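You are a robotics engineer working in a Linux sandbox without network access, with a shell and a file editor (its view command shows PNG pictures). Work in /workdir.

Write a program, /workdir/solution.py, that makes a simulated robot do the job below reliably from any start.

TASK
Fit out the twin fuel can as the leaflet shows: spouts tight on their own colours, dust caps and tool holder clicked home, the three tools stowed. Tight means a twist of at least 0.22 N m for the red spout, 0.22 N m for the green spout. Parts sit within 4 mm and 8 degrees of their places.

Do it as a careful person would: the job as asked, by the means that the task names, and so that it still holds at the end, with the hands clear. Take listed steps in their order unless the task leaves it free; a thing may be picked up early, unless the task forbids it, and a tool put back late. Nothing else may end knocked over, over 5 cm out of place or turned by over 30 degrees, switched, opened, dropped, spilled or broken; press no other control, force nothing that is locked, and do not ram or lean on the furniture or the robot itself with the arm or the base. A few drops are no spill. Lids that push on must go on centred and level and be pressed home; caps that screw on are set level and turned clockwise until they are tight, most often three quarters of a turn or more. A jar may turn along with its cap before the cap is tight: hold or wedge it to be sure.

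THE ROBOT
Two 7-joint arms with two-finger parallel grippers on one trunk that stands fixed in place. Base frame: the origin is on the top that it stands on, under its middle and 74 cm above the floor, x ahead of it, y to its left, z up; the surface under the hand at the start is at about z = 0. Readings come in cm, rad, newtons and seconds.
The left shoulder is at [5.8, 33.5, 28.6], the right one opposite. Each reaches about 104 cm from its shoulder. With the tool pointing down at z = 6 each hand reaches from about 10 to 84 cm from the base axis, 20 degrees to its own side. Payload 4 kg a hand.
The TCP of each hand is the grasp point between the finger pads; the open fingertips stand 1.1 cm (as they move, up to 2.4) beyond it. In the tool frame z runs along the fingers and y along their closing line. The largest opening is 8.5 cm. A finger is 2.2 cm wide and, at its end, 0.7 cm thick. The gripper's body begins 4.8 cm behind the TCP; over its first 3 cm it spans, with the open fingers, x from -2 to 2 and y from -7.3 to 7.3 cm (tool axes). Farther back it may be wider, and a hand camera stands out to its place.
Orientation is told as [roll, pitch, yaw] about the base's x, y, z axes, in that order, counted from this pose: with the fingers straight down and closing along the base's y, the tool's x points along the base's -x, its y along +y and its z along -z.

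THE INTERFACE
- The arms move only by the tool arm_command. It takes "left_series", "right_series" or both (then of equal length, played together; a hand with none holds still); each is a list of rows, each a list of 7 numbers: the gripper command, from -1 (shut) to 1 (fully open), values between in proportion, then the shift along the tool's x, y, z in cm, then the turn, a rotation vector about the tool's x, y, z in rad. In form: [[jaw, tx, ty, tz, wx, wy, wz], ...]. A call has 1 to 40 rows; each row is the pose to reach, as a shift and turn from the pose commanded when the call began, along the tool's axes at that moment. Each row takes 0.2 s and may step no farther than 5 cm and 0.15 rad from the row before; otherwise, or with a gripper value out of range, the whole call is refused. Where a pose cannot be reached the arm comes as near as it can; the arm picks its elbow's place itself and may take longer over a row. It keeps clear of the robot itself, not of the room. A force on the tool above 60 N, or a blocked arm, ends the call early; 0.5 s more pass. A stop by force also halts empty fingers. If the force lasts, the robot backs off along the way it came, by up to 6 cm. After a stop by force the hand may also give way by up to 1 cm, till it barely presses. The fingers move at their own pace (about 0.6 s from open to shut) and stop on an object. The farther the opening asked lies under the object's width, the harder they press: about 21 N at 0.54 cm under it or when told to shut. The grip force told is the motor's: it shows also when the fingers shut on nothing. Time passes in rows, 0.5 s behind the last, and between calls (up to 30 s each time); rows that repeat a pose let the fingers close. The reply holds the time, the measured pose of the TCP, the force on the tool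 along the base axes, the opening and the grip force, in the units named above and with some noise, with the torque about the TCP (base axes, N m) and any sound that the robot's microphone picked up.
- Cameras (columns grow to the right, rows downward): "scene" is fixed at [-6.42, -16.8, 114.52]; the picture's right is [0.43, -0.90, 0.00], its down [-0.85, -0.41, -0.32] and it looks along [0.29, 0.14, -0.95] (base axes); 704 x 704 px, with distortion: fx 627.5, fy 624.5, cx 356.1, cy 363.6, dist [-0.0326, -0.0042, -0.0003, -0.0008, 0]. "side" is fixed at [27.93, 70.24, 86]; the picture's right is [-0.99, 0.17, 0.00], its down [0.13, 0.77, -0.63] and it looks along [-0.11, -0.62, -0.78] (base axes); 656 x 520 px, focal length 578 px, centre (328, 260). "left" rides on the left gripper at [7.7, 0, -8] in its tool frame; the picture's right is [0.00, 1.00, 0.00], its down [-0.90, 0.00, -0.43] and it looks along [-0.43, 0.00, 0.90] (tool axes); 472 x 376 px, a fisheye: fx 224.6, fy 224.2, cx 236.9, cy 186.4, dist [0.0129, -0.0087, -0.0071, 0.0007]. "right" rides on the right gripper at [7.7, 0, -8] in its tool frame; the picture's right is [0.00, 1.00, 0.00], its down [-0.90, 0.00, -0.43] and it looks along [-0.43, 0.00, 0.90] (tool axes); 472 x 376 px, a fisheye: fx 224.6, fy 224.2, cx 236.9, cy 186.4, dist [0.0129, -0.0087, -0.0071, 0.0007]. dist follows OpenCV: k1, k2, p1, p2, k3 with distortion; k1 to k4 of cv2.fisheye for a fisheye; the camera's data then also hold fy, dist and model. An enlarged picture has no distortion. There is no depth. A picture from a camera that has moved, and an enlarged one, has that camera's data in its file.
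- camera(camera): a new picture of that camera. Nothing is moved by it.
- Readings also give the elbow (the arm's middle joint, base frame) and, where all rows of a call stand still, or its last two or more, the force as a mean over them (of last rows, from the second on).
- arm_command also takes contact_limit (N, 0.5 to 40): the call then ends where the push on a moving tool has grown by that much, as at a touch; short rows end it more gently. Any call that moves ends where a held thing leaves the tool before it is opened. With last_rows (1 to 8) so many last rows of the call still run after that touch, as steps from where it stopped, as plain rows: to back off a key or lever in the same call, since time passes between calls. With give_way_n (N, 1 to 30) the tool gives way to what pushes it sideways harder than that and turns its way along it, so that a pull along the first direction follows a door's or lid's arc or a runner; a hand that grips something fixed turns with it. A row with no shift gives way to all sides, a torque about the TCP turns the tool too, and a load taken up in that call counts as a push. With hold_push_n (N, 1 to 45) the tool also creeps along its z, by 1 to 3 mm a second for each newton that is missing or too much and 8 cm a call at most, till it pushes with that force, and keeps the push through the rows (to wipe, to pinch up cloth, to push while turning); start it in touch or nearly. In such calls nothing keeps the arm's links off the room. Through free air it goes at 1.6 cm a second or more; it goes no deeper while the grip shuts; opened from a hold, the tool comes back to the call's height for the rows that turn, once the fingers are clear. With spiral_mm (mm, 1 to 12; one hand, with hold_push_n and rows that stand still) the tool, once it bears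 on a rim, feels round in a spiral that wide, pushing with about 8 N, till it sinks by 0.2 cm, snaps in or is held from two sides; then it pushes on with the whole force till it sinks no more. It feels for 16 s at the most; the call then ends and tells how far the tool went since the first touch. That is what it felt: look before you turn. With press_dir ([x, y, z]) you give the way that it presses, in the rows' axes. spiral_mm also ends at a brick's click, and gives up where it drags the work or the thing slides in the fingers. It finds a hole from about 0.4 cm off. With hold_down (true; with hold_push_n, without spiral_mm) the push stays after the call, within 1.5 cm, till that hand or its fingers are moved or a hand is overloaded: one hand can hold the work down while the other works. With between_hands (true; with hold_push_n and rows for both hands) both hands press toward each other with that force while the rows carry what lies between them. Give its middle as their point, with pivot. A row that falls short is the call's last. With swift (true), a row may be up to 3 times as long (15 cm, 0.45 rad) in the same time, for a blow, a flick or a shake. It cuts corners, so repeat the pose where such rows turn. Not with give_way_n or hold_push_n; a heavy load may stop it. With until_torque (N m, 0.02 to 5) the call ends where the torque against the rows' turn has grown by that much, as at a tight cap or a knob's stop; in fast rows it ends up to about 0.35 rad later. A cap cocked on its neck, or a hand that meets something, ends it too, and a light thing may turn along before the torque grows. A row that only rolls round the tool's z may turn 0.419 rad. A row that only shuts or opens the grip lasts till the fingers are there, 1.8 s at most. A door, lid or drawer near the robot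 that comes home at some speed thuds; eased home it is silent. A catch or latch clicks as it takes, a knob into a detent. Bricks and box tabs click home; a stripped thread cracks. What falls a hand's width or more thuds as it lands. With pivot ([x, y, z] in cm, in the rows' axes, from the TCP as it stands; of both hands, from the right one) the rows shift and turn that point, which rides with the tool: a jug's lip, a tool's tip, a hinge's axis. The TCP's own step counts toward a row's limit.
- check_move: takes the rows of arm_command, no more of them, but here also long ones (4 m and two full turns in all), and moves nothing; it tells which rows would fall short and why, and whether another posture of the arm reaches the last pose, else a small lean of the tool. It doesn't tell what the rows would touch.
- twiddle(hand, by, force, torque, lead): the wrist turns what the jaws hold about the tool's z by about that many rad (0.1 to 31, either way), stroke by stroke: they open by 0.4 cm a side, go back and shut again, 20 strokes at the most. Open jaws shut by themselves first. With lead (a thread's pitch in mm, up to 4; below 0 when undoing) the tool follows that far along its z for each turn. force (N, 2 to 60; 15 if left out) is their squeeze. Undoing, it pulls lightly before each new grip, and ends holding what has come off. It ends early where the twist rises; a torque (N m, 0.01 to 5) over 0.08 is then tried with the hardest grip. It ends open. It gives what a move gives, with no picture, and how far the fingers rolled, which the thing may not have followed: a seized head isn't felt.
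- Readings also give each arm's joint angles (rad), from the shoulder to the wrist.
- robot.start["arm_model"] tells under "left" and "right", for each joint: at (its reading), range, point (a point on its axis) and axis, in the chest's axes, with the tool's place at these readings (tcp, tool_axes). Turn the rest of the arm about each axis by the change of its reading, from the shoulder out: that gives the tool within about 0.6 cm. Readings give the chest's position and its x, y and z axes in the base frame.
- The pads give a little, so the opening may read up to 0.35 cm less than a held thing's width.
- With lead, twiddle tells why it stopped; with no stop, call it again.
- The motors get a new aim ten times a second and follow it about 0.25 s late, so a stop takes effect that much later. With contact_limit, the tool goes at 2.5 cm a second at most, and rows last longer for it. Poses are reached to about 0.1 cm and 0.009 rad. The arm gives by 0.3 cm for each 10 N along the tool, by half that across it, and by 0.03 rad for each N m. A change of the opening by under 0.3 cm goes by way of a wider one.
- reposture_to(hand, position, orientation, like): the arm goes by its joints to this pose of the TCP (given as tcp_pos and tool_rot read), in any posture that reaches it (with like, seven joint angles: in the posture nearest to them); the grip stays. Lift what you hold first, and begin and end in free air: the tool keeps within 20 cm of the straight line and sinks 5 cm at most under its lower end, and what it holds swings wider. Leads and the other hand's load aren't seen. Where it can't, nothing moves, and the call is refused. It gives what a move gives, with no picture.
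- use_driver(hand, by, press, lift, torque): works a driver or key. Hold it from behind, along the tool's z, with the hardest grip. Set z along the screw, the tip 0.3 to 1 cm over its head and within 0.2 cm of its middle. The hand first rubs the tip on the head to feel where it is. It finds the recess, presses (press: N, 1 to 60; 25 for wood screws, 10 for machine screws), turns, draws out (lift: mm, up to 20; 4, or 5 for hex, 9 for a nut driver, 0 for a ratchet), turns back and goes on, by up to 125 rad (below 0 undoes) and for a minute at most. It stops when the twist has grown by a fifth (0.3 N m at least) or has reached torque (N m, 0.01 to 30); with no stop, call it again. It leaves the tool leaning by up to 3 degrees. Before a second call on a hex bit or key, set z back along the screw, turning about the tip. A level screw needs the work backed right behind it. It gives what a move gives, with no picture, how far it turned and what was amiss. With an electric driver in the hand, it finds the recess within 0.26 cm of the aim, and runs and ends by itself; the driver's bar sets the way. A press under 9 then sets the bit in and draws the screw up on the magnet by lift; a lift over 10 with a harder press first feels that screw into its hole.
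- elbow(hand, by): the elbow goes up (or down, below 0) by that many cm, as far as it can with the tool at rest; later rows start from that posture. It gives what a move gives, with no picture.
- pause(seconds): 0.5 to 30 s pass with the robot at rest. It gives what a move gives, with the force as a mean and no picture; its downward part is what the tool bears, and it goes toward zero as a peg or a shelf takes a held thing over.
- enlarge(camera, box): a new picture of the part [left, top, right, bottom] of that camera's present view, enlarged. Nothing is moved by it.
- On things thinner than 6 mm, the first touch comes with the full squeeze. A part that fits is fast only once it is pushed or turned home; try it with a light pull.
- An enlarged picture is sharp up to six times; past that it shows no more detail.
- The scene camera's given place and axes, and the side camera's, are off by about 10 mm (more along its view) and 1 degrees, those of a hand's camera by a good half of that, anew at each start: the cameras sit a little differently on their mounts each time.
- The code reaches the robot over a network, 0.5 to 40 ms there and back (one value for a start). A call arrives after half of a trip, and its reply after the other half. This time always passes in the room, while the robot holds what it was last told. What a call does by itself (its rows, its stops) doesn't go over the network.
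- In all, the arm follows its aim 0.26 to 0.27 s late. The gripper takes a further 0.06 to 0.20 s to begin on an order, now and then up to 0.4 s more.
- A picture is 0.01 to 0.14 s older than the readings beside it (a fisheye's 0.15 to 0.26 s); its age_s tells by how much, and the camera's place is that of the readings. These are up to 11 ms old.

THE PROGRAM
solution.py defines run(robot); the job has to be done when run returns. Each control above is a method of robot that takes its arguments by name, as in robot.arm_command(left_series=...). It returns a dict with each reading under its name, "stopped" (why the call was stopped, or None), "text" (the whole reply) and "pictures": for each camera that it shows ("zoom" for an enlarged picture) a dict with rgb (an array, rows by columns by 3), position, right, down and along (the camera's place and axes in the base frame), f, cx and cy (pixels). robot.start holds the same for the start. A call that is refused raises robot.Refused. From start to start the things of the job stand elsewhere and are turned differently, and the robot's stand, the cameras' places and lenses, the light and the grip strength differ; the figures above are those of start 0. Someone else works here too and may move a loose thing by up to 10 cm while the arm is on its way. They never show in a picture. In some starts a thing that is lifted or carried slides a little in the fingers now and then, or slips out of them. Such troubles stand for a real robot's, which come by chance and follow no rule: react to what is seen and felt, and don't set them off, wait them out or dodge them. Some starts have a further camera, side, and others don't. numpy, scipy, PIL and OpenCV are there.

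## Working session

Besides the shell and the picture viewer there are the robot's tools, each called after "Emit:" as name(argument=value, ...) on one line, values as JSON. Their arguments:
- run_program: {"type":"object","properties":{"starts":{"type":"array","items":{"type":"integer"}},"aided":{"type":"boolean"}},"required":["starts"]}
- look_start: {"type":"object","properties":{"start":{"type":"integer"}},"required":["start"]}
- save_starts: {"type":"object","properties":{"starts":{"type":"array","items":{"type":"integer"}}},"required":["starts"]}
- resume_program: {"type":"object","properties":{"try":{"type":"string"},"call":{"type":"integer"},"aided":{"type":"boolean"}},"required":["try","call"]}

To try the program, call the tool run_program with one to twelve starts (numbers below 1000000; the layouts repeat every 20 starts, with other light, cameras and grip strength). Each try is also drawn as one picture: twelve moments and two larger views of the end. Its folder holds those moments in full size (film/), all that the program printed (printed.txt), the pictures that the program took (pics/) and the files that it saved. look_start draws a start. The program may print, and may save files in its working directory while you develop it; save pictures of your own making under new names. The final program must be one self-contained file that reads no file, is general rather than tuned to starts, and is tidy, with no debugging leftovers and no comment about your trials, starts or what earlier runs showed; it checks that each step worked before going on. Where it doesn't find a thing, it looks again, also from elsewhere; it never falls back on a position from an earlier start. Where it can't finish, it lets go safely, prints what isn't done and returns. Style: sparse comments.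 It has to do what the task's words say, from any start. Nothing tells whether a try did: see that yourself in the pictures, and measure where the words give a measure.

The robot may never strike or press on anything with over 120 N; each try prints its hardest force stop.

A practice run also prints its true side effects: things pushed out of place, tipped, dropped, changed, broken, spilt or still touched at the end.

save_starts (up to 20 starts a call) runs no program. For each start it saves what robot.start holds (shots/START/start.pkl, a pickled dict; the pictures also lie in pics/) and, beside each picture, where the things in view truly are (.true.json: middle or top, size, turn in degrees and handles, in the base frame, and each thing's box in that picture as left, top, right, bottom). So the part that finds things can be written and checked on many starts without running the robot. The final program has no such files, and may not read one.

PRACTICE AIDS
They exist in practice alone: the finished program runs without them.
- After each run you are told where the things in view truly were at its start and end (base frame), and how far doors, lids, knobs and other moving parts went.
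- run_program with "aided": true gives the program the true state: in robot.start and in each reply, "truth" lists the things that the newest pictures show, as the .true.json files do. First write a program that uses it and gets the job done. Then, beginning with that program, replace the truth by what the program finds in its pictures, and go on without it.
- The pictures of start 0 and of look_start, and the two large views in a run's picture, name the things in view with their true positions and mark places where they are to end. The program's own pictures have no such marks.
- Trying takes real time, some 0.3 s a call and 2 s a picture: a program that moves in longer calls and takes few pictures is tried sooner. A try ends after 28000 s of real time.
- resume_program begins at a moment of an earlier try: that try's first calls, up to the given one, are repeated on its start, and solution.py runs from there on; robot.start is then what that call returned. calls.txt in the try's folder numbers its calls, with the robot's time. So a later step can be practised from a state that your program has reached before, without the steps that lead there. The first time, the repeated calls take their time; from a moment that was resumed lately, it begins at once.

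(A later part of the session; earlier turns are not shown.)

```bash
cd /workdir && cat src/65_scout.py dev/debug.py dev/res.sh dev/build.py dev/world.py
```

```text
# ---------------------------------------------------------------- scouting

STATIONS = [(42, -22), (28, -32), (14, -12), (30, -4), (28, 12), (14, 24), (30, 40), (48, 30), (46, 4)]
MORE_STATIONS = [(50, -10), (14, -40), (44, -40), (22, -20), (8, 8), (36, 24), (16, 46), (52, 16), (46, 44)]
LEVEL = np.array([2, 2, 1e-3, 1e-4, 1e-4, 0.3])
FACING = turn("z", -np.pi / 2)


def resting(shape, pose):
    """The thing turned as in the pose, with its middle above the origin and touching the table."""
    pose = shift(*-carry(pose, shape.middle[None])[0]) @ pose
    return shift(z=-carry(pose, shape.outline)[:, 2].min()) @ pose


def rests_of(shape):
    """Poses in which a thing may rest on the table, the usual one first."""
    tips = {STRAINER: (0, 77, 180), SPOUT: (0, 90, 102), CAP: (0, 90, 180), HOLDER: (0, 90, -90, 180),
            WEDGE: (84,), CRAYON: (90,), SPANNER: (90, -90)}.get(shape, (0,))
    turns = list(turn("x", np.radians(tips)))
    turns += list(turn("y", np.radians({HOLDER: (90, -90), WEDGE: (90,)}.get(shape, ()))))
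    return [resting(shape, each) for each in turns]


def searches_for(thing):
    """For each way of resting, the cues for the hull and the poses to try."""
    shape, colour = thing.shape, thing.colour
    if shape is CAN:
        tops = [(name, Shape([block(x, (-6.7, 6.7), (14.8, 15.6), 1.3)])) for name, x in HALVES.items()]
        return [(tops, turn("z", ring_of(48)))]
    if shape in (BLUE_TRAY, TOOL_TRAY):
        floor = Shape([block(*zip(shape.low[:2], shape.high[:2]), (0.4, 1))])
        return [([(colour, floor), ("edges", shape)], turn("z", span(0.5, 0.04)) @ FACING)]
    searches = []
    for rest in rests_of(shape):
        usual, cues = not searches, [(colour, shape), ("edges", shape)]
        if shape in (SPOUT, CAP):
            cues = cues[:1]
        elif shape is STRAINER and usual:
            cues[0] = colour, Shape([post(1.9, (2.9, 3.6))])
        elif shape is HOLDER and usual:
            cues[0] = colour, Shape([block((-2.7, 2.7), (-1.1, 1.1), (9.2, 9.8)),
                                     post(0.75, (9.2, 9.8), -4.5), post(1.1, (9.2, 9.8), 4.5)])
        lifts = {RING: (0.2, 1.2), WEDGE: (0.5,), CRAYON: (0.8,), SPANNER: (0.5,)}.get(shape, (0.2,))
        count = 1 if shape.round and abs(rest[2, 2]) > 0.99 else int(4 * norm(shape.high - shape.low))
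        searches.append((cues, compose(shift(z=lifts), turn("z", ring_of(count))) @ rest))
    return searches


def twins_of(shape):
    """Half turns after which a thing looks much the same from afar."""
    if shape is SPANNER:
        return [turn("z", np.pi)]
    frames = {HOLDER: [np.eye(4)], CRAYON: [turn("x", np.pi / 2)], CAP: [turn("x", np.pi / 2)],
              WEDGE: turn("x", np.radians([85, 95]))}.get(shape, ())
    return [shift(*shape.middle) @ frame @ turn("z", np.pi) @ inv(frame) @ shift(*-shape.middle)
            for frame in frames]


def merit(shape, fit):
    """A fit's support, less where it leaves the thing leaning in the air or upside down."""
    tilt = tilt_of(fit.pose)
    leaning = min(abs(tilt - tilt_of(rest)) for rest in (np.eye(4), *rests_of(shape)))
    return fit.support - np.clip(leaning - 0.07, 0, 0.2) - 0.06 * (tilt > 2.9)


def round_about(centre, reach):
    return centre + reach * BALL


def eyes_round(target, distance, slants):
    way, slant = grid(ring_of(12), slants).T
    return target + distance * np.c_[np.sin(slant) * np.cos(way), np.sin(slant) * np.sin(way),
                                     np.cos(slant)]


class Scout:
    """Finds and measures things with the hands' cameras."""

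    def __init__(self, room, left, right):
        self.room, self.left, self.right = room, left, right

    def hands_for(self, place):
        return (self.left, self.right) if place[1] > 0 else (self.right, self.left)

    def stand(self, hand, target, eyes, costs=0.0):
        """Brings the hand's camera to the best of the eyes; tells which, or None."""
        joints, cost = hand.viewpoints(target, eyes)
        cost = cost + costs
        for best in np.argsort(cost)[:min(3, np.isfinite(cost).sum())]:
            hand.other.park()
            try:
                hand.travel(joints[best])
            except NoWay:
                continue
            hand.rest()
            return eyes[best]
        return None

    def wide_views(self, stations):
        views = []
        for x, y in stations:
            target = np.array([x + 2.0, y, 0])
            eyes = np.array([(x + dx, y + dy, 50.0) for dx, dy in grid([0, -5, 5], [0, -5, 5])])
            for hand in self.hands_for(target):
                if self.stand(hand, target, eyes, 0.4 * norm(eyes - eyes[0], axis=1)) is not None:
                    views.append(hand.picture(circle(31, 0, *target[:2], step=12)[:, :3]))
                    break
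        return views

    def calibrate(self, hand, can, far_views):
        """Finds how the hand's camera sits, from the can seen from several sides."""
        target = can.pose[:3, 3] + [0, 0, 17]
        wide, close, taken = [], [], []
        for distance, slants in ((33, (0.1, 0.3)), *[(24, (0.35, 0.55))] * 3):
            eyes = eyes_round(target, distance, slants)
            crowded = sum(np.exp(-norm(eyes - eye, axis=1) / 8) * 6 for eye in taken)
            eye = self.stand(hand, target, eyes, crowded)
            if eye is not None:
                taken.append(eye)
                wide.append(hand.picture(carry(can.pose, grid([-14, 14], [-8, 8], [16]))))
                close += [hand.picture(carry(can.pose, round_about([x, 0, 18], 4.8)))
                          for x in NECK_X.values()]
        if len(wide) < 2:
            raise Trouble(f"the {hand.name} camera gets no view of the can")
        pose = can.pose
        for reach, step in ((2.8, 0.4), (0.8, 0.2)):
            near = nudges(can.middle(pose), reach, step, span(0.3 * step, 0.075 * step),
                          span(3 * step, 1.5 * step)) @ pose
            hints = [favourite(self.room, can, [view], near, step) for view in wide]
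            pose = Fit(self.room, can, wide, pose, pose, LEVEL, None, 1.5 * step, hand.lens, hints).pose
        views = wide + close + [view for view in far_views if view.lens is hand.lens]
        for reach in (0.3, 0.15):
            fit = Fit(self.room, can, views, pose, pose, LEVEL, None, reach, hand.lens)
            pose = fit.pose
        if fit.support < 0.7:
            hand.lens.error = np.zeros(6)
            raise Trouble(f"the {hand.name} camera's views of the can do not agree")
        can.put(pose)

    def find_furniture(self, wall, leaflet, views):
        target = np.array([66.0, 12, 20])
        if self.stand(self.left, target, grid([40, 36], [12], [50])) is not None:
            views = views + [self.left.picture(target + grid([-6, 6], [-14, 14], [-18, 14]))]
        masks = [view.open_pixels(self.known()) for view in views]

        def best_of(shape, places, step):
            poses = shift(*places.T) @ FACING
            return poses[sum(edge_scores(view, shape.fixed_edges[::2], poses, step, mask)
                             for view, mask in zip(views, masks)).argmax()]

        pose = best_of(LEAFLET, grid(56 + span(16, 0.5), span(60, 0.5)), 0.6)
        leaflet.put(self.refit(leaflet, views, pose, 0.5).pose)
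        wall.put(best_of(WALL, grid(leaflet.pose[0, 3] + np.arange(8, 24, 0.2), [0]), 0.25))

    def known(self):
        """The things that hide what lies behind them."""
        return [thing for thing in self.room.placed()
                if thing.shape not in (UNSEEN, WALL, BLUE_TRAY, TOOL_TRAY)]

    def refit(self, thing, views, pose, reach):
        """Fits a resting thing that is within reach of the pose."""
        centre, upright = thing.middle(pose), abs(pose[2, 2]) > 0.99
        rays = [view.eye() - centre for view in views]
        stereo = max(angle_between(ray, rays[0]) for ray in rays) > 0.35
        standing = thing.shape.round and upright
        step = max(0.15, reach / 8)
        if thing.shape in (CAN, LEAFLET, BLUE_TRAY, TOOL_TRAY):
            lifts, spread = (0.0,), LEVEL
        elif stereo or standing:
            tilt = 0.01 if upright else 0.06
            lifts, spread = span(0.75 if stereo and reach > 1 else 0.25, 0.25), [1, 1, 0.4, tilt, tilt, 0.2]
        else:
            lifts, spread = (0.0,), [1, 1, 0.01, 0.001, 0.001, 0.2]
        turns = (0.0,) if standing else span(0.6 * step, 0.15 * step)
        pose = favourite(self.room, thing, views, nudges(centre, reach, step, turns, lifts) @ pose, step)
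        return Fit(self.room, thing, views, pose, shift(*thing.middle(pose)), spread)

    def coloured(self, thing, pose, views):
        """Whether a thing that differs from another only by its colour shows it."""
        if thing.shape not in (SPOUT, CAP):
            return True
        points = carry(pose, line((0, 0, 0), (0, 0, 0.7 * thing.shape.high[2]))[:, :3])
        red, green, _ = np.vstack([sample(view.image, view.pixels(points)[None])[0] for view in views]).T
        return (np.percentile(red / (green + 1), 70) > 1.3) == (thing.colour == "red")

    def identify(self, thing, views, fallen=False):
        """Looks for the thing all over the views."""
        hull = Hull(views, self.known())
        searches = searches_for(thing)
        best, found = 0.0, None
        for cues, poses in searches if fallen else searches[:1]:
            candidates = hull.candidates(cues, poses, 3)
            for score, pose in candidates:
                if score < max(0.2, 0.8 * candidates[0][0]):
                    break
                if thing.shape is CAN:
                    thing.put(pose)
                    return True
                fit = self.refit(thing, views, pose, 0.6)
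                if fit.support > 0.6 and score * fit.support ** 2 > best:
                    best, found = score * fit.support ** 2, fit.pose
        thing.put(found)
        return found is not None

    def seek(self, thing):
        """Looks for a thing that is not where it was: near there first, then everywhere."""
        thing.put(None)
        rounds = [STATIONS, MORE_STATIONS]
        if thing.last_place is not None:
            centre = np.clip(thing.last_place[:2], (18, -40), (44, 40))
            rounds.insert(0, centre + [(-10, -10), (8, -10), (8, 10), (-10, 10)])
        for stations in rounds:
            views = self.wide_views(stations)
            if views and self.identify(thing, views, True) and self.inspect(thing):
                return
            thing.put(None)
        raise Trouble(f"the {thing.name} is nowhere to be seen")

    def close_views(self, thing, hands=None):
        target = thing.middle()
        size = norm(thing.shape.high - thing.shape.low) / 2
        eyes = eyes_round(target, 22 + 0.7 * size, (0.15, 0.35, 0.6))
        top = carry(thing.pose, thing.shape.middle + 0.6 * (thing.shape.corners - thing.shape.middle))
        others = {other: other.pose for other in self.room.placed([thing, *thing.riders])
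                  if other.shape is not UNSEEN}
        costs = np.array([6 * (1 - in_sight(top, eye, others).mean()) for eye in eyes])
        costs += 3 * np.maximum(0.5 - np.array([angle_between(eye - target, (0, 0, 1)) for eye in eyes]), 0)
        views = []
        for hand in hands or self.hands_for(target):
            while len(views) < 2:
                eye = self.stand(hand, target, eyes, costs)
                if eye is None:
                    break
                costs += 6 * np.exp(-norm(eyes - eye, axis=1) / 10)
                views.append(self.picture_of(hand, thing, thing.pose, 1.5))
        return views

    def picture_of(self, hand, thing, pose, margin):
        shape = thing.shape
        return hand.picture(carry(pose, grid(*zip(shape.low - margin, shape.high + margin))))

    def confirm(self, thing, views, reach, twins=()):
        """Measures a thing that is within reach of where it is thought to be."""
        fit = self.refit(thing, views, thing.pose, reach)
        fits = [self.refit(thing, views, fit.pose @ twin, 0.45) for twin in twins]
        fit = max([fit, *fits], key=lambda each: merit(thing.shape, each))
        if fit.support < 0.6 or not self.coloured(thing, fit.pose, views):
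            return False
        thing.put(fit.pose)
        return True

    def inspect(self, thing):
        """Looks closely from two sides; tells whether the thing is there."""
        views = self.close_views(thing)
        reach = 2.4 if thing.shape is CAN else 1.2
        return bool(views) and self.confirm(thing, views, reach, twins_of(thing.shape))

    def feel(self, hand, helper=None):
        """Measures how the held thing sits in the fingers; the helper's camera looks on."""
        thing = hand.held
        fit = self.held_fit(hand, self.held_views(hand, helper), hand.held_pose())
        if fit.support < 0.62:
            pads = hand.pads()
            size = norm(carry(hand.held_pose(), thing.shape.corners) - pads[:3, 3], axis=1).max()
            wide = [hand.picture(round_about(pads[:3, 3], size))]
            swung = pads @ turn("y", span(1.6, 0.4)) @ inv(pads) @ hand.held_pose()
            best = max((self.held_fit(hand, wide, pose) for pose in swung), key=lambda each: each.support)
            if best.support > fit.support + 0.1:
                hand.hold = inv(hand.pose) @ best.pose
                fit = self.held_fit(hand, self.held_views(hand, helper), best.pose)
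        if fit.support < 0.5:
            raise Trouble(f"the {thing.name} is not seen in the fingers")
        hand.hold = inv(hand.pose) @ fit.pose

    def held_views(self, hand, helper):
        thing, pose = hand.held, hand.held_pose()
        views = [self.picture_of(each, thing, pose, 0.7) for each in (hand, helper) if each]
        if thing.shape.high[2] > 5:
            views.append(hand.picture(carry(pose, round_about([0, 0, 1], 3.5))))
        return views

    def held_fit(self, hand, views, pose):
        """Fits the held thing, which may have slid or swung between the pads."""
        thing, pads = hand.held, hand.pads()
        x, z, lean = grid(span(1.2, 0.15), span(1.2, 0.15), span(0.25, 0.05)).T
        slides = pads @ shift(x, 0, z) @ turn("y", lean) @ inv(pads)
        roll = 0.05 if thing.shape is SPANNER else 0.012
        guesses = [pose, favourite(self.room, thing, views, slides @ pose, 0.15)]
        if thing.shape is SPANNER:
            rolls = pads @ motion(grid([0], [0], [0], *[span(0.15, 0.025)] * 3)) @ inv(pads)
            guesses.append(favourite(self.room, thing, views, rolls @ pose, 0.15))
        fits = [Fit(self.room, thing, views, pose, pads, [0.4, 0.05, 0.4, roll, 0.1, roll], guess)
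                for guess in guesses]
        return max(fits, key=lambda fit: fit.support + 0.05 * (fit is fits[0]))
# ================================================================ dev only
import time, pickle, traceback, os
np.set_printoptions(precision=2, suppress=True, linewidth=200)
def truth_pose(t):
    c = np.array(t['centre'], float); yaw = np.radians(t['yaw']); n = t['name']
    if n == 'twin fuel can': return shift(c[0], c[1], 0) @ turn('z', yaw) @ shift(0, 1.0, 0)
    return None
CAP_S = 4500
class Spy:
    def __init__(s, robot): s.r = robot; s.start = robot.start; s.Refused = robot.Refused; s.n = 0; s.clock = 0; s.truth = []; s.t0 = time.time()
    def __getattr__(s, name):
        def f(**kw):
            if time.time() - s.t0 > CAP_S: raise KeyboardInterrupt('real-time cap')
            try: r = getattr(s.r, name)(**kw)
            except s.Refused as e:
                log('REFUSED', name, str(e)[:150]); raise
            s.n += 1; s.last = r; s.clock = r.get('clock', s.clock)
            if name in ('camera', 'enlarge'): s.truth = r.get('truth', [])
            else:
                ex = [l[:200] for l in r['text'].split('\n') if l and not any(l.startswith(k) for k in ('left_', 'right_', 'chest', 'clock', 'truth', 'head')) and 'joints allow' not in l]
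                if ex: log(name, ex)
            return r
        return f
SPY = None; LOG = None; DEPTH = [0]
def log(*a):
    global LOG
    if LOG is None: LOG = open('log.txt', 'w')
    print('%4d %4.0f %4.0f' % (SPY.n, SPY.clock, time.time() - SPY.t0), ' ' * DEPTH[0], *a, file=LOG, flush=True)
def short(a):
    if isinstance(a, Step): return a.thing.name
    if isinstance(a, (Thing, Hand)): return a.name
    if isinstance(a, (int, float, bool, str, np.floating)) or a is None: return str(round(a, 2) if isinstance(a, (float, np.floating)) else a)[:40]
    return '.'
def state(h):
    return f"{h.name[0]} {h.pose[:3, 3]} tilt {np.degrees(tilt_of(h.pose @ DOWN)):.0f} F{h.force} T{h.torque} gap {h.gap} q7 {h.joints[6]:.2f}" + (f" held {h.held_pose()[:3, 3]} tilt {np.degrees(tilt_of(h.held_pose())):.1f}" if h.held else '')
def trace(cls, name, enter=True, after=None):
    if not hasattr(cls, name): return
    old = getattr(cls, name)
    def new(self, *a, **k):
        if enter: log(name, *map(short, a))
        DEPTH[0] += 1
        try: r = old(self, *a, **k)
        except Trouble as e:
            log('!!', name, e); raise
        finally: DEPTH[0] -= 1
        try:
            if after: after(self, r, *a)
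        except Exception as e: log('trace error', name, repr(e))
        return r
    setattr(cls, name, new)
def hand_after(name):
    return lambda s, r, h, *a: log(name, '->', short(r), state(h))
for n in ('survey', 'install', 'fetch', 'pass_over', 'glance', 'set_down', 'make_room', 'click', 'run_down', 'tighten', 'locate', 'move_can', 'back_out'): trace(Job, n)
for n in ('lower', 'roll', 'resists', 'ease_in'): trace(Job, n, False, hand_after(n))
trace(Job, 'take', False, lambda s, r, h, *a: log('take', state(h), 'grip', SPY.last.get(h.name + '_grasp_force')))
trace(Job, 'push', False, lambda s, r, h, f, *a: log('push', f, state(h)) if f not in (2, SCREW_PUSH, TIGHTENING_PUSH) else None)
trace(Job, 'push_round', False, lambda s, r, h, f, *a: log('pry', state(h)) if f == 8 else None)
trace(Job, 'can_strayed', False, lambda s, r: log('strayed', np.array(r)))
trace(Job, 'let_go', False, lambda s, r, h, *a: log('let_go', h.name))
trace(Job, 'sits', False, lambda s, r, st, *a: log('sits', r, st.thing.middle() - st.thing.middle(s.seat_near(st, st.thing.pose)), 'rot', np.degrees(vector_of(inv(s.seat_near(st, st.thing.pose)) @ st.thing.pose)[3:])) if st.brought else None)
trace(Job, 'bring', True, lambda s, r, h, *a: log('brought', state(h)))
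trace(Job, 'choose', False, lambda s, r, *a: log('choose', r[0].name, 'lean %.0f' % np.degrees(r[1].lean), 'w', r[1].width, 'open', r[2].opening, 'cost %.1f' % r[2].cost))
trace(Job, 'twist', False, lambda s, r, h, *a: log('twist %.2f' % r, state(h)))
for n in ('seek', 'inspect'): trace(Scout, n)
trace(Scout, 'calibrate', True, lambda s, r, h, *a: log('lens', h.lens.error * [1, 1, 1, 57, 57, 57]))
trace(Scout, 'identify', False, lambda s, r, t, *a: log('identify', t.name, r, t.middle() if r else ''))
trace(Scout, 'confirm', False, lambda s, r, t, *a: None if r else log('confirm FAILED', t.name))
trace(Scout, 'feel', False, lambda s, r, h, *a: log('feel', h.hold[:3, 3], state(h)))
old_ease = Job.ease_in
def new_ease(self, hand, step, enough):
    errs = []; aim = self.aim
    def spy(h, st, height):
        g = aim(h, st, height); errs.append('%.2f' % norm((g @ h.hold - h.held_pose())[:2, 3])); return g
    self.aim = spy
    try: return old_ease(self, hand, step, enough)
    finally: del self.aim; log('ease', *errs)
Job.ease_in = new_ease
TRUE_NAME = {'ring': 'sealing ring', 'strainer': 'neck strainer', 'spout of the red': 'red spout', 'spout of the green': 'green spout', 'cap of the red': 'red dust cap', 'cap of the green': 'green dust cap',
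             'holder': 'tool holder', 'wedge': 'pocket wedge', 'crayon': 'timber crayon', 'spanner': 'black plug spanner', 'can': 'twin fuel can'}
NFIT = [0]
def overlay(view, room, thing, pose):
    im = np.ascontiguousarray(np.clip(view.image, 0, 255).astype('u1')[:, :, ::-1])
    rows = visible_edges(room, thing, pose, view)
    px = view.pixels(carry(pose, rows[:, :3]))
    for u, v in px: cv2.circle(im, (int(round(u * 16)), int(round(v * 16))), 14, (0, 255, 255), -1, cv2.LINE_AA, 4)
    return cv2.resize(im, (420, 420), interpolation=cv2.INTER_AREA)
old_fit = Fit.__init__
def new_fit(self, room, thing, views, pose, *a, **k):
    old_fit(self, room, thing, views, pose, *a, **k)
    NFIT[0] += 1
    name = next((v for k_, v in TRUE_NAME.items() if k_ in thing.name), None)
    mid = thing.middle(self.pose); err = ''
    ts = [t for t in SPY.truth if t['name'] == name]
    if ts:
        t = min(ts, key=lambda t: norm(np.array(t['centre']) - mid))
        err = 'err %s' % (mid - t['centre'] if name != 'twin fuel can' else np.r_[(self.pose - truth_pose(t))[:2, 3], np.degrees(wrap(np.arctan2(self.pose[1, 0], self.pose[0, 0]) - np.radians(t['yaw'])))]) + ' true tilt %s yaw %s' % (t['tilt'], t['yaw'])
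    log('fit%d' % NFIT[0], thing.name[:14], 'v%d' % len(views), 'sup %.2f n %d' % (self.support, self.count), 'mid', mid, 'tilt %.1f' % np.degrees(tilt_of(self.pose)), '' if thing.shape.round and tilt_of(self.pose) < 0.5 else 'x %.0f z %.0f' % tuple(np.degrees(np.arctan2(self.pose[1, [0, 2]], self.pose[0, [0, 2]]))), 'moved %.2f' % norm(mid - thing.middle(pose)), err)
    if hasattr(views[0], 'index'):
        os.makedirs('fits', exist_ok=True)
        pickle.dump(dict(thing=thing.name, pose=pose, a=a[:4], result=self.pose, support=self.support, truth=ts, things={t.name: (t.pose, t.seat) for t in room.things},
            views=[(v.index, v.robot_balls.astype('f2'), {t.name: p for t, p in v.carried.items()}, v.lens.error) for v in views]), open('fits/%d.pkl' % NFIT[0], 'wb'))
    if len(views) <= 4:
        os.makedirs('fits', exist_ok=True)
        cv2.imwrite('fits/%d.jpg' % NFIT[0], np.hstack([overlay(v, room, thing, self.pose) for v in views]))
Fit.__init__ = new_fit
old_picture = Hand.picture
def new_picture(self, points):
    view = old_picture(self, points); view.index = SPY.n; return view
Hand.picture = new_picture
def snapshot(job, tag):
    things = {t.name: (t.pose, t.seat, t.last_place) for t in job.room.things}
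    hands = {h.name: (h.lens.error, h.lens.nominal, h.jaw, h.held and h.held.name, h.hold, h.width) for h in job.hands}
    os.makedirs('snaps', exist_ok=True)
    hands['steps'] = {s.thing.name: (s.attempts, s.brought, s.fast) for s in job.steps}
    pickle.dump((things, hands, job.can_home), open('snaps/%d.pkl' % SPY.n, 'wb')); log('SNAP', SPY.n, tag)
old_install = Job.install
def new_install(self, step):
    snapshot(self, step.thing.name); return old_install(self, step)
Job.install = new_install
RESUME = None
def run(robot):
    global SPY
    SPY = Spy(robot)
    log('begun', time.strftime('%H:%M:%S'), os.getpid(), os.cpu_count())
    try:
        if RESUME:
            things, hands, home = pickle.loads(RESUME[1])
            SPY.n = RESUME[0]
            SPY.start = dict(SPY.pause(seconds=0.5)); SPY.start['pictures'] = {h: SPY.camera(camera=h)['pictures'][h] for h in ('left', 'right')}
        job = Job(SPY)
        if RESUME:
            job.can_home = home
            by = {t.name: t for t in job.room.things}
            for n, t in by.items():
                t.pose, t.seat, t.last_place = things[n]
                if t.seat is not None: job.can.riders.append(t)
            for h in job.hands:
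                h.lens.error, h.lens.nominal, h.jaw, held, h.hold, h.width = hands[h.name]; h.held = by.get(held)
            for st in job.steps: st.attempts, st.brought, st.fast = hands.get('steps', {}).get(st.thing.name, (0, False, False))
            job.survey = lambda: None
            job.steps[:] = [s for s in job.steps if s.thing.seat is None]
        job.run()
    except (Exception, KeyboardInterrupt):
        log(traceback.format_exc()); print(traceback.format_exc()[-700:])
    import resource
    log('END', 'cpu %.0f' % time.process_time(), 'MB', resource.getrusage(resource.RUSAGE_SELF).ru_maxrss // 1000)
#!/bin/bash
# usage: res.sh try call [extra]
cd /workdir; python -c "print('RESUME = ($2, %r)' % open('runs/$1/snaps/$2.pkl','rb').read())" > /tmp/resume.py; python dev/build.py dev/debug.py /tmp/resume.py $3
import sys, glob
parts = sorted(glob.glob('/workdir/src/*.py')) + sys.argv[1:]
text = ''.join(open(p).read().rstrip('\n') + '\n\n\n' for p in parts).rstrip('\n') + '\n'
open('/workdir/solution.py', 'w').write(text)
print(len(text.split('\n')), 'lines')
def truth_pose(t):
    """dev only: model pose from a truth entry"""
    c = np.array(t['centre'], float); yaw = np.radians(t['yaw']); n = t['name']
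    if n == 'twin fuel can': return shift(c[0], c[1], 0) @ turn('z', yaw) @ shift(0, 1.0, 0)
    if n == 'tool holder': return shift(*c) @ turn('z', yaw) @ shift(0, -0.45, -4.9)
    if n == 'pocket wedge': return shift(*c) @ turn('z', yaw) @ turn('x', np.radians(t['tilt'])) @ shift(z=-5.5)
    if n == 'timber crayon': return shift(*c) @ turn('z', yaw) @ turn('x', -np.radians(t['tilt'])) @ shift(z=-5.25)
    if n == 'black plug spanner': return shift(*c) @ turn('z', yaw) @ turn('x', np.radians(t['tilt'])) @ shift(0.48, 0, -8.05)
    if 'tray' in n or 'leaflet' in n: return shift(c[0], c[1], 0) @ turn('z', yaw)
    return shift(c[0], c[1], c[2] - t['size'][2] / 2)
def match_truth(job):
    """name in truth -> things of the job"""
    S = [s.thing for s in job.steps]
    return {'twin fuel can': [job.can], 'sealing ring': S[0:2], 'neck strainer': S[2:4], 'red spout': [S[4]], 'green spout': [S[5]],
            'red dust cap': [S[6]], 'green dust cap': [S[7]], 'tool holder': [S[8]], 'pocket wedge': [S[9]], 'timber crayon': [S[10]],
            'black plug spanner': [S[11]], 'blue fittings tray': [job.trays[0]], 'beige tool tray': [job.trays[1]], 'fuel can leaflet': [job.leaflet]}
def set_truth(job, ts):
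    m = {k: list(v) for k, v in match_truth(job).items()}
    for t in ts:
        if m.get(t['name']): m[t['name']].pop(0).put(truth_pose(t))
    wedge = job.steps[9].thing
    x = job.leaflet.pose[0, 3] + 11.9 if job.leaflet.pose is not None else round((wedge.middle()[0] + 40) / 5) * 5
    job.wall.put(shift(x, 0, 0) @ FACING)
    if job.trays[1].pose is None: job.trays[1].put(shift(*(wedge.middle()[:2] + [6.7, 6.7]), 0) @ FACING)
    job.unseen.put(None)
```

```bash
cd /workdir && cat src/40_vision.py
```

```text
# ---------------------------------------------------------------- pictures

def camera_pose(picture):
    u, _, vt = np.linalg.svd(np.c_[picture["right"], picture["down"], picture["along"]])
    pose = shift(*picture["position"])
    pose[:3, :3] = u @ vt
    return pose


class Lens:
    """A hand's fisheye camera; error is how far it sits off its given place on the tool."""

    def __init__(self, picture):
        self.size = picture["rgb"].shape[1::-1]
        self.focal = np.array([picture["f"], picture["fy"]])
        self.centre = np.array([picture["cx"], picture["cy"]])
        self.dist = np.array(picture["dist"])
        self.nominal = None
        self.error = np.zeros(6)

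    def pose(self):
        return self.nominal @ motion(self.error)

    def pixels(self, points):
        local = carry(inv(self.pose()), points)
        radius = np.maximum(norm(local[:, :2], axis=1), 1e-9)
        angle = np.minimum(np.arctan2(radius, local[:, 2]), 1.2)
        bent = angle * np.polyval(np.r_[self.dist[::-1], 1], angle ** 2)
        return self.centre + self.focal * local[:, :2] * (bent / radius)[:, None]


def sample(image, pixels):
    return cv2.remap(image, pixels.astype(np.float32), None, cv2.INTER_LINEAR)


def ramp(value, low, high):
    return np.clip((value - low) / (high - low), 0, 1)


def edge_field(image, blur):
    """Direction of the edges as a doubled angle, of length near one at a clear edge."""
    image = cv2.GaussianBlur(image, (0, 0), blur)
    dx, dy = (cv2.Sobel(image, -1, *order) * ((blur + 0.5) / 3.2) for order in ((1, 0), (0, 1)))
    third = np.full((1, 3), 1 / 3)
    xx, yy, xy = (cv2.transform(a * b, third) for a, b in ((dx, dx), (dy, dy), (dx, dy)))
    return (np.dstack([xx - yy, 2 * xy]) / (xx + yy + 150)[..., None]).astype(np.float32)


class View:
    """An enlarged picture of a hand's camera."""

    def __init__(self, picture, lens, robot_balls, carried):
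        self.image = cv2.GaussianBlur(picture["rgb"].astype(np.float32), (0, 0), 0.7)
        self.size = np.array(self.image.shape[1::-1])
        self.focal = picture["f"]
        self.centre = np.array([picture["cx"], picture["cy"]])
        self.given = camera_pose(picture)
        self.lens, self.robot_balls, self.carried = lens, robot_balls, carried

    def pose(self):
        return self.given @ motion(self.lens.error)

    def eye(self):
        return self.pose()[:3, 3]

    def pixels(self, points, camera=None):
        camera = self.pose() if camera is None else camera
        local = (points - camera[:3, 3]) @ camera[:3, :3]
        return self.centre + self.focal * local[..., :2] / np.maximum(local[..., 2:], 0.5)

    def inside(self, pixels):
        return ((pixels > 4) & (pixels < self.size - 5)).all(-1)

    def scale(self, points):
        """Pixels to the cm at these points."""
        camera = self.pose()
        return self.focal / np.maximum((points - camera[:3, 3]) @ camera[:3, 2], 0.5)

    def normals(self, poses, rows):
        """Where the rows of an edge lie in the picture, and the direction across them."""
        pixels = self.pixels(carry(poses, rows[:, :3]))
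        along = self.pixels(carry(poses, rows[:, :3] + 0.01 * rows[:, 3:])) - pixels
        along /= norm(along, axis=-1, keepdims=True) + 1e-9
        return pixels, along[..., ::-1] * [1, -1]

    def tint(self, colour):
        """How much each pixel looks like the colour, 0 to 1."""
        levels = self.image.reshape(-1, 3)[::7]
        dull = levels[np.ptp(levels, axis=1) < 0.3 * levels.max(1)]
        grey = np.median(dull if len(dull) > 500 else levels, 0) + 1
        red, green, blue = np.moveaxis((self.image + 4) / (grey + 4), -1, 0)
        most, least = np.maximum.reduce([red, green, blue]), np.minimum.reduce([red, green, blue])
        patch = np.ones((int(self.focal / 14) | 1,) * 2)
        if colour == "red":
            value = ramp(1 - green / red, 0.15, 0.4) * ramp((green - blue) / red, 0.22, 0.12)
        elif colour == "green":
            value = ramp(1 - np.maximum(red, blue) / green, 0.04, 0.16)
        elif colour == "blue":
            value = ramp(1 - red / blue, 0.15, 0.4) * ramp(1 - green / blue, 0.03, 0.15)
        elif colour == "orange":
            value = np.maximum(ramp(green / red, 0.9, 0.8) * ramp((green - blue) / red, 0.08, 0.16),
                               ramp(blue / green, 0.76, 0.66) * ramp(red / green, 0.85, 0.93))
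        elif colour == "beige":
            value = ramp(1 - blue / red, 0.08, 0.16) * ramp(green / red, 0.8, 0.88)
        elif colour == "white":
            value = ramp(least / cv2.morphologyEx(least, cv2.MORPH_OPEN, patch), 1.1, 1.5)
        else:
            value = ramp(most / cv2.morphologyEx(most, cv2.MORPH_CLOSE, patch), 0.85, 0.55)
        return value.astype(np.float32)

    def open_pixels(self, things):
        """One where neither the robot nor these things are in the picture."""
        mask = np.ones(self.size[::-1], np.float32)
        camera = self.pose()
        poses = {thing: thing.pose for thing in things} | self.carried
        hulls = [carry(pose, corners) for thing, pose in poses.items() for corners in thing.shape.hulls]
        hulls += [ball[:3] + ball[3] * BALL for ball in self.robot_balls]
        for points in hulls:
            points = points[(points - camera[:3, 3]) @ camera[:3, 2] > 1]
            if len(points):
                pixels = np.clip(self.pixels(points, camera), -3000, 3000)
                cv2.fillConvexPoly(mask, cv2.convexHull(np.rint(pixels).astype(np.int32)), 0)
        return cv2.erode(mask, np.ones((3, 3)))

    def nearest_edges(self, pixels, normals, reach):
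        """How far along each normal an edge lies, and how clear it is."""
        steps = span(reach + 3, 0.5)
        lines = pixels[:, None] + normals[:, None] * steps[:, None]
        along = (normals[:, ::-1] * [1, -1])[:, None]
        strips = np.array([sample(self.image, lines + k * along) for k in (-2, -1, 0, 1, 2)])
        slope = norm(gaussian_filter1d(strips.mean(0), 1.3, axis=1, order=1), axis=2)
        before, here, after = slope[:, :-2], slope[:, 1:-1], slope[:, 2:]
        peak = (here > before) & (here >= after) & (np.abs(steps[1:-1]) <= reach)
        worth = peak * here / (here + 4) * np.exp(-(steps[1:-1] / reach) ** 2)
        best = np.arange(len(pixels)), worth.argmax(1)
        before, here, after = before[best], here[best], after[best]
        offset = steps[1:-1][best[1]] + 0.25 * (before - after) / (before - 2 * here + after - 1e-6)
        askew = norm(gaussian_filter1d(strips[4] - strips[0], 1.3, axis=1)[:, 1:-1][best], axis=1)
        clear = peak[best] * ramp(here, 0.7, 2.5) * ramp(askew / (8 * here + 1e-6), 0.9, 0.5)
        return np.where(peak[best], offset, 0), clear


# ---------------------------------------------------------------- finding

BALL = np.array([p / norm(p) for p in grid(*[(-1, 0, 1)] * 3) if p.any()])
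SIGHT = np.r_[np.arange(0.1, 1.5, 0.08), np.arange(1.5, 6, 0.25), np.arange(6, 30, 0.6)]


def in_sight(points, eye, poses):
    """Which of the points the eye sees past the things at their poses."""
    length = norm(eye - points, axis=1, keepdims=True)
    ways = points[:, None] + (eye - points)[:, None] * np.minimum(SIGHT / length, 1)[..., None]
    seen = np.ones(len(points), bool)
    for thing, pose in poses.items():
        local = carry(inv(pose), ways)
        near = ((local > thing.shape.low) & (local < thing.shape.high)).all(-1) & seen[:, None]
        if near.any():
            near[near] = thing.shape.contains(local[near])
            seen &= ~near.any(1)
    return seen


def visible_edges(room, thing, pose, view):
    """Rows of the thing's edges that the view would show with the thing at this pose."""
    eye = view.eye()
    rows = thing.edges(carry(inv(pose), eye[None])[0])
    rows = rows[view.inside(view.pixels(carry(pose, rows[:, :3])))]
    points = carry(pose, rows[:, :3])
    length = norm(eye - points, axis=1, keepdims=True)
    rays = (eye - points) / length
    seen = np.abs(((rows[:, 3:] @ pose[:3, :3].T) * rays).sum(1)) < 0.97
    offsets = view.robot_balls[:, :3] - points[:, None]
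    ahead = np.clip((offsets * rays[:, None]).sum(-1), 0, length)
    seen &= (norm(offsets - ahead[..., None] * rays[:, None], axis=-1)
             > view.robot_balls[:, 3] + 0.05).all(1)
    poses = {other: other.pose for other in room.placed() if other.shape is not UNSEEN}
    poses |= view.carried | {thing: pose} | {rider: pose @ rider.seat for rider in thing.riders}
    return rows[seen][in_sight(points[seen], eye, poses)]


def edge_scores(view, rows, poses, step, mask=1.0):
    """For each pose, the sum of how well the picture's edges agree with the rows."""
    blur = 0.45 * step * np.median(view.scale(carry(poses[len(poses) // 2], rows[:, :3])))
    field = edge_field(view.image, float(np.clip(blur, 0.5, 8))) * np.atleast_3d(mask)
    scores = []
    for part in np.array_split(poses, len(poses) // 2000 + 1):
        pixels, normals = view.normals(part, rows)
        x, y = np.moveaxis(normals, -1, 0)
        values = sample(field, pixels)
        scores.append((values[..., 0] * (x * x - y * y) + values[..., 1] * 2 * x * y).sum(1))
    return np.concatenate(scores)


def favourite(room, thing, views, poses, step):
    """The pose that the edges favour; all lie within sight of the middle one."""
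    scores = -1e-6 * np.abs(np.arange(len(poses)) - len(poses) // 2)
    for view in views:
        rows = visible_edges(room, thing, poses[len(poses) // 2], view)
        if len(rows) > 5:
            every = len(rows) // 120 + 1
            scores += every * edge_scores(view, rows[::every], poses, step)
    return poses[scores.argmax()]


def nudges(centre, reach, step, turns=(0.0,), lifts=(0.0,)):
    """Shifts, and turns about an upright axis through the centre."""
    x, y, z, yaw = grid(span(reach, step), span(reach, step), lifts, turns).T
    return shift(*(centre + np.c_[x, y, z]).T) @ turn("z", yaw) @ shift(*-centre)


class Fit:
    """A thing's pose drawn onto the edges in the views, from a guess.

    spread is how far each of the six numbers of a motion in frame may stray from pose. With lens
    that lens is fitted too, helped by hints: the pose that each view alone suggests. support tells
    which share of the edges was found in place, doubt what stays unsure of the six numbers.
    """

    def __init__(self, room, thing, views, pose, frame, spread, guess=None, reach=0.3,
                 lens=None, hints=()):
        self.start, self.frame, self.lens = pose, frame, lens
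        self.pose = pose if guess is None else guess
        self.spread = np.r_[spread, np.repeat([1.0, 0.015], 3) if lens else []]
        self.values = np.r_[vector_of(inv(frame) @ self.pose @ inv(pose) @ frame),
                            lens.error if lens else []]
        if hints:
            self.solve([self.hinted(room, thing, *pair) for pair in zip(views, hints)])
        for share in (1, 0.7, 0.5, 0.35, 0.2, 0.15):
            if share in (1, 0.35):
                rows = [visible_edges(room, thing, self.pose, view) for view in views]
            self.solve([self.matched(*pair, share * reach) for pair in zip(views, rows)])
        matches = [self.matched(*pair, 0.06) for pair in zip(views, rows)]
        self.count = sum(map(len, rows))
        self.support = sum(match[-1].sum() for match in matches) / (self.count + 10)

    def hinted(self, room, thing, view, pose):
        rows = visible_edges(room, thing, pose, view)
        pixels, normals = view.normals(pose, rows)
        return view, rows, pixels, normals, np.full(len(rows), 8.0), np.ones(len(rows))

    def matched(self, view, rows, reach):
        pixels, normals = view.normals(self.pose, rows)
        if not len(rows):
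            return view, rows, pixels, normals, np.ones(0), np.ones(0)
        scale = np.median(view.scale(carry(self.pose, rows[:, :3])))
        offset, clear = view.nearest_edges(pixels, normals, np.clip(reach * scale, 1.5, 30))
        noise = np.full(len(rows), np.hypot(0.4, (0.01 + 0.15 * reach) * scale))
        return view, rows, pixels + offset[:, None] * normals, normals, noise, clear

    def pose_at(self, values):
        return self.frame @ motion(values[:6]) @ inv(self.frame) @ self.start

    def misses(self, matches, values):
        pose, result = self.pose_at(values), []
        for view, rows, pixels, normals, noise, _ in matches:
            camera = view.given @ motion(values[6:] if view.lens is self.lens else view.lens.error)
            miss = view.pixels(carry(pose, rows[:, :3]), camera) - pixels
            result.append((miss * normals).sum(1) / noise)
        return np.concatenate(result)

    def solve(self, matches):
        clear = np.concatenate([match[-1] for match in matches])
        misses = self.misses(matches, self.values)
        slopes = np.array([self.misses(matches, self.values + nudge) - misses
                           for nudge in 1e-4 * np.eye(len(self.values))]).T / 1e-4
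        change = np.zeros(len(self.values))
        for width in (9, 4, 2, 2):
            weighted = slopes.T * 0.25 * clear / (1 + (misses + slopes @ change) ** 2 / width) ** 1.5
            normal = weighted @ slopes + np.diag(self.spread ** -2.0)
            change = -np.linalg.solve(normal, weighted @ misses + self.values / self.spread ** 2)
        self.values = self.values + change
        self.doubt = np.sqrt(np.diag(inv(normal)))[:6]
        self.pose = self.pose_at(self.values)
        if self.lens:
            self.lens.error = self.values[6:]


CELL = 0.4
CELLS = np.dstack(np.meshgrid(38 + span(42, CELL), span(58, CELL), indexing="ij"))


class Hull:
    """Where in space wide views agree on a colour or on edges, layer by layer."""

    def __init__(self, views, hiding):
        self.views = views
        self.masks = [view.open_pixels(hiding) for view in views]
        self.tints, self.layers = {}, {}

    def layer(self, cue, z):
        """For each cell at this height the views' mean times a weight, and that weight."""
        if (cue, z) not in self.layers:
            points, total = np.dstack([CELLS, np.full(CELLS.shape[:2], z)]), 0
            for view, mask in zip(self.views, self.masks):
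                pixels = view.pixels(points).astype(np.float32)
                if cue == "edges":
                    level = sample(view.image, cv2.resize(pixels, None, fx=2, fy=2))
                    values = cv2.resize(edge_field(level, 0.5), None, fx=0.5, fy=0.5)
                else:
                    if (cue, view) not in self.tints:
                        self.tints[cue, view] = view.tint(cue)
                    values = sample(self.tints[cue, view], pixels)
                total += np.dstack([values, np.ones_like(pixels[..., 0])]) * sample(mask, pixels)[..., None]
            mean, weight = total[..., :-1] / (total[..., -1:] + 0.2), np.minimum(total[..., -1:], 2)
            self.layers[cue, z] = np.dstack([weight * (mean if cue == "edges" else mean ** 2), weight + 0.1])
        return self.layers[cue, z]

    def colour_scores(self, colour, shape, pose):
        """Agreement within the shape less that round it, with the pose shifted to each cell."""
        corners = carry(pose, shape.corners)
        axis = span(np.abs(corners[:, :2]).max() + 1.2, CELL)
        low, high = corners[:, 2].min(), corners[:, 2].max()
        count = int(np.clip((high - low) / 0.9, 1, 5))
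        sums = 0
        for z in np.round(low + (np.arange(count) + 0.5) / count * (high - low), 1):
            points = carry(inv(pose), grid(axis, axis, [z]))
            inner = shape.contains(points).reshape(len(axis), -1).astype(np.float32)
            outer = cv2.dilate(inner, np.ones((5, 5))) - inner
            sums += np.array([cv2.filter2D(self.layer(colour, z), -1, kernel,
                                           borderType=cv2.BORDER_CONSTANT) for kernel in (inner, outer)])
        within, around = sums[..., 0] / (sums[..., 1] + 1)
        return within - around

    def edge_scores(self, shape, pose):
        """Agreement with the level edges that the shape shows from above."""
        eye = carry(inv(pose), carry(pose, shape.middle[None]) + [0, 0, 50])[0]
        rows = shape.edges(eye)
        rays = (eye - rows[:, :3]) / norm(eye - rows[:, :3], axis=1, keepdims=True)
        rows = rows[~shape.contains(rows[:, None, :3] + rays[:, None] * SIGHT[:, None]).any(1)]
        rows = carry_edges(pose, rows)
        rows = rows[(np.abs(rows[:, 5]) < 0.5) & (rows[:, 2] > rows[:, 2].max() - 3)]
        margin = int(np.abs(rows[:, :2]).max() / CELL) + 2
        padded, total = {}, 0
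        for x, y, z, along_x, along_y, _ in rows[::len(rows) // 70 + 1]:
            z = round(round(z / CELL) * CELL, 1)
            if z not in padded:
                padded[z] = np.pad(self.layer("edges", z), [(margin, margin)] * 2 + [(0, 0)])
            i, j = margin + round(x / CELL), margin + round(y / CELL)
            mix = np.float32([[along_x ** 2 - along_y ** 2, -2 * along_x * along_y, 0], [0, 0, 1]])
            total += cv2.transform(padded[z][i:i + len(CELLS), j:j + CELLS.shape[1]], mix)
        return total[..., 0] / (total[..., 1] + 0.3 * min(len(rows), 70))

    def candidates(self, cues, poses, count):
        """The best few places by the cues, each a shape with a colour or "edges", and their scores."""
        scores = np.ones((len(poses), *CELLS.shape[:2]), np.float32)
        for score, pose in zip(scores, poses):
            for cue, shape in cues:
                value = (self.edge_scores(shape, pose) if cue == "edges"
                         else self.colour_scores(cue, shape, pose))
                score *= np.maximum(value, 0) ** (1 / len(cues))
        best, found = scores.max(0), []
        for _ in range(count):
            i, j = np.unravel_index(best.argmax(), best.shape)
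            found.append((best[i, j], shift(*CELLS[i, j]) @ poses[scores[:, i, j].argmax()]))
            cv2.circle(best, (int(j), int(i)), 7, -1.0, -1)
        return found
```

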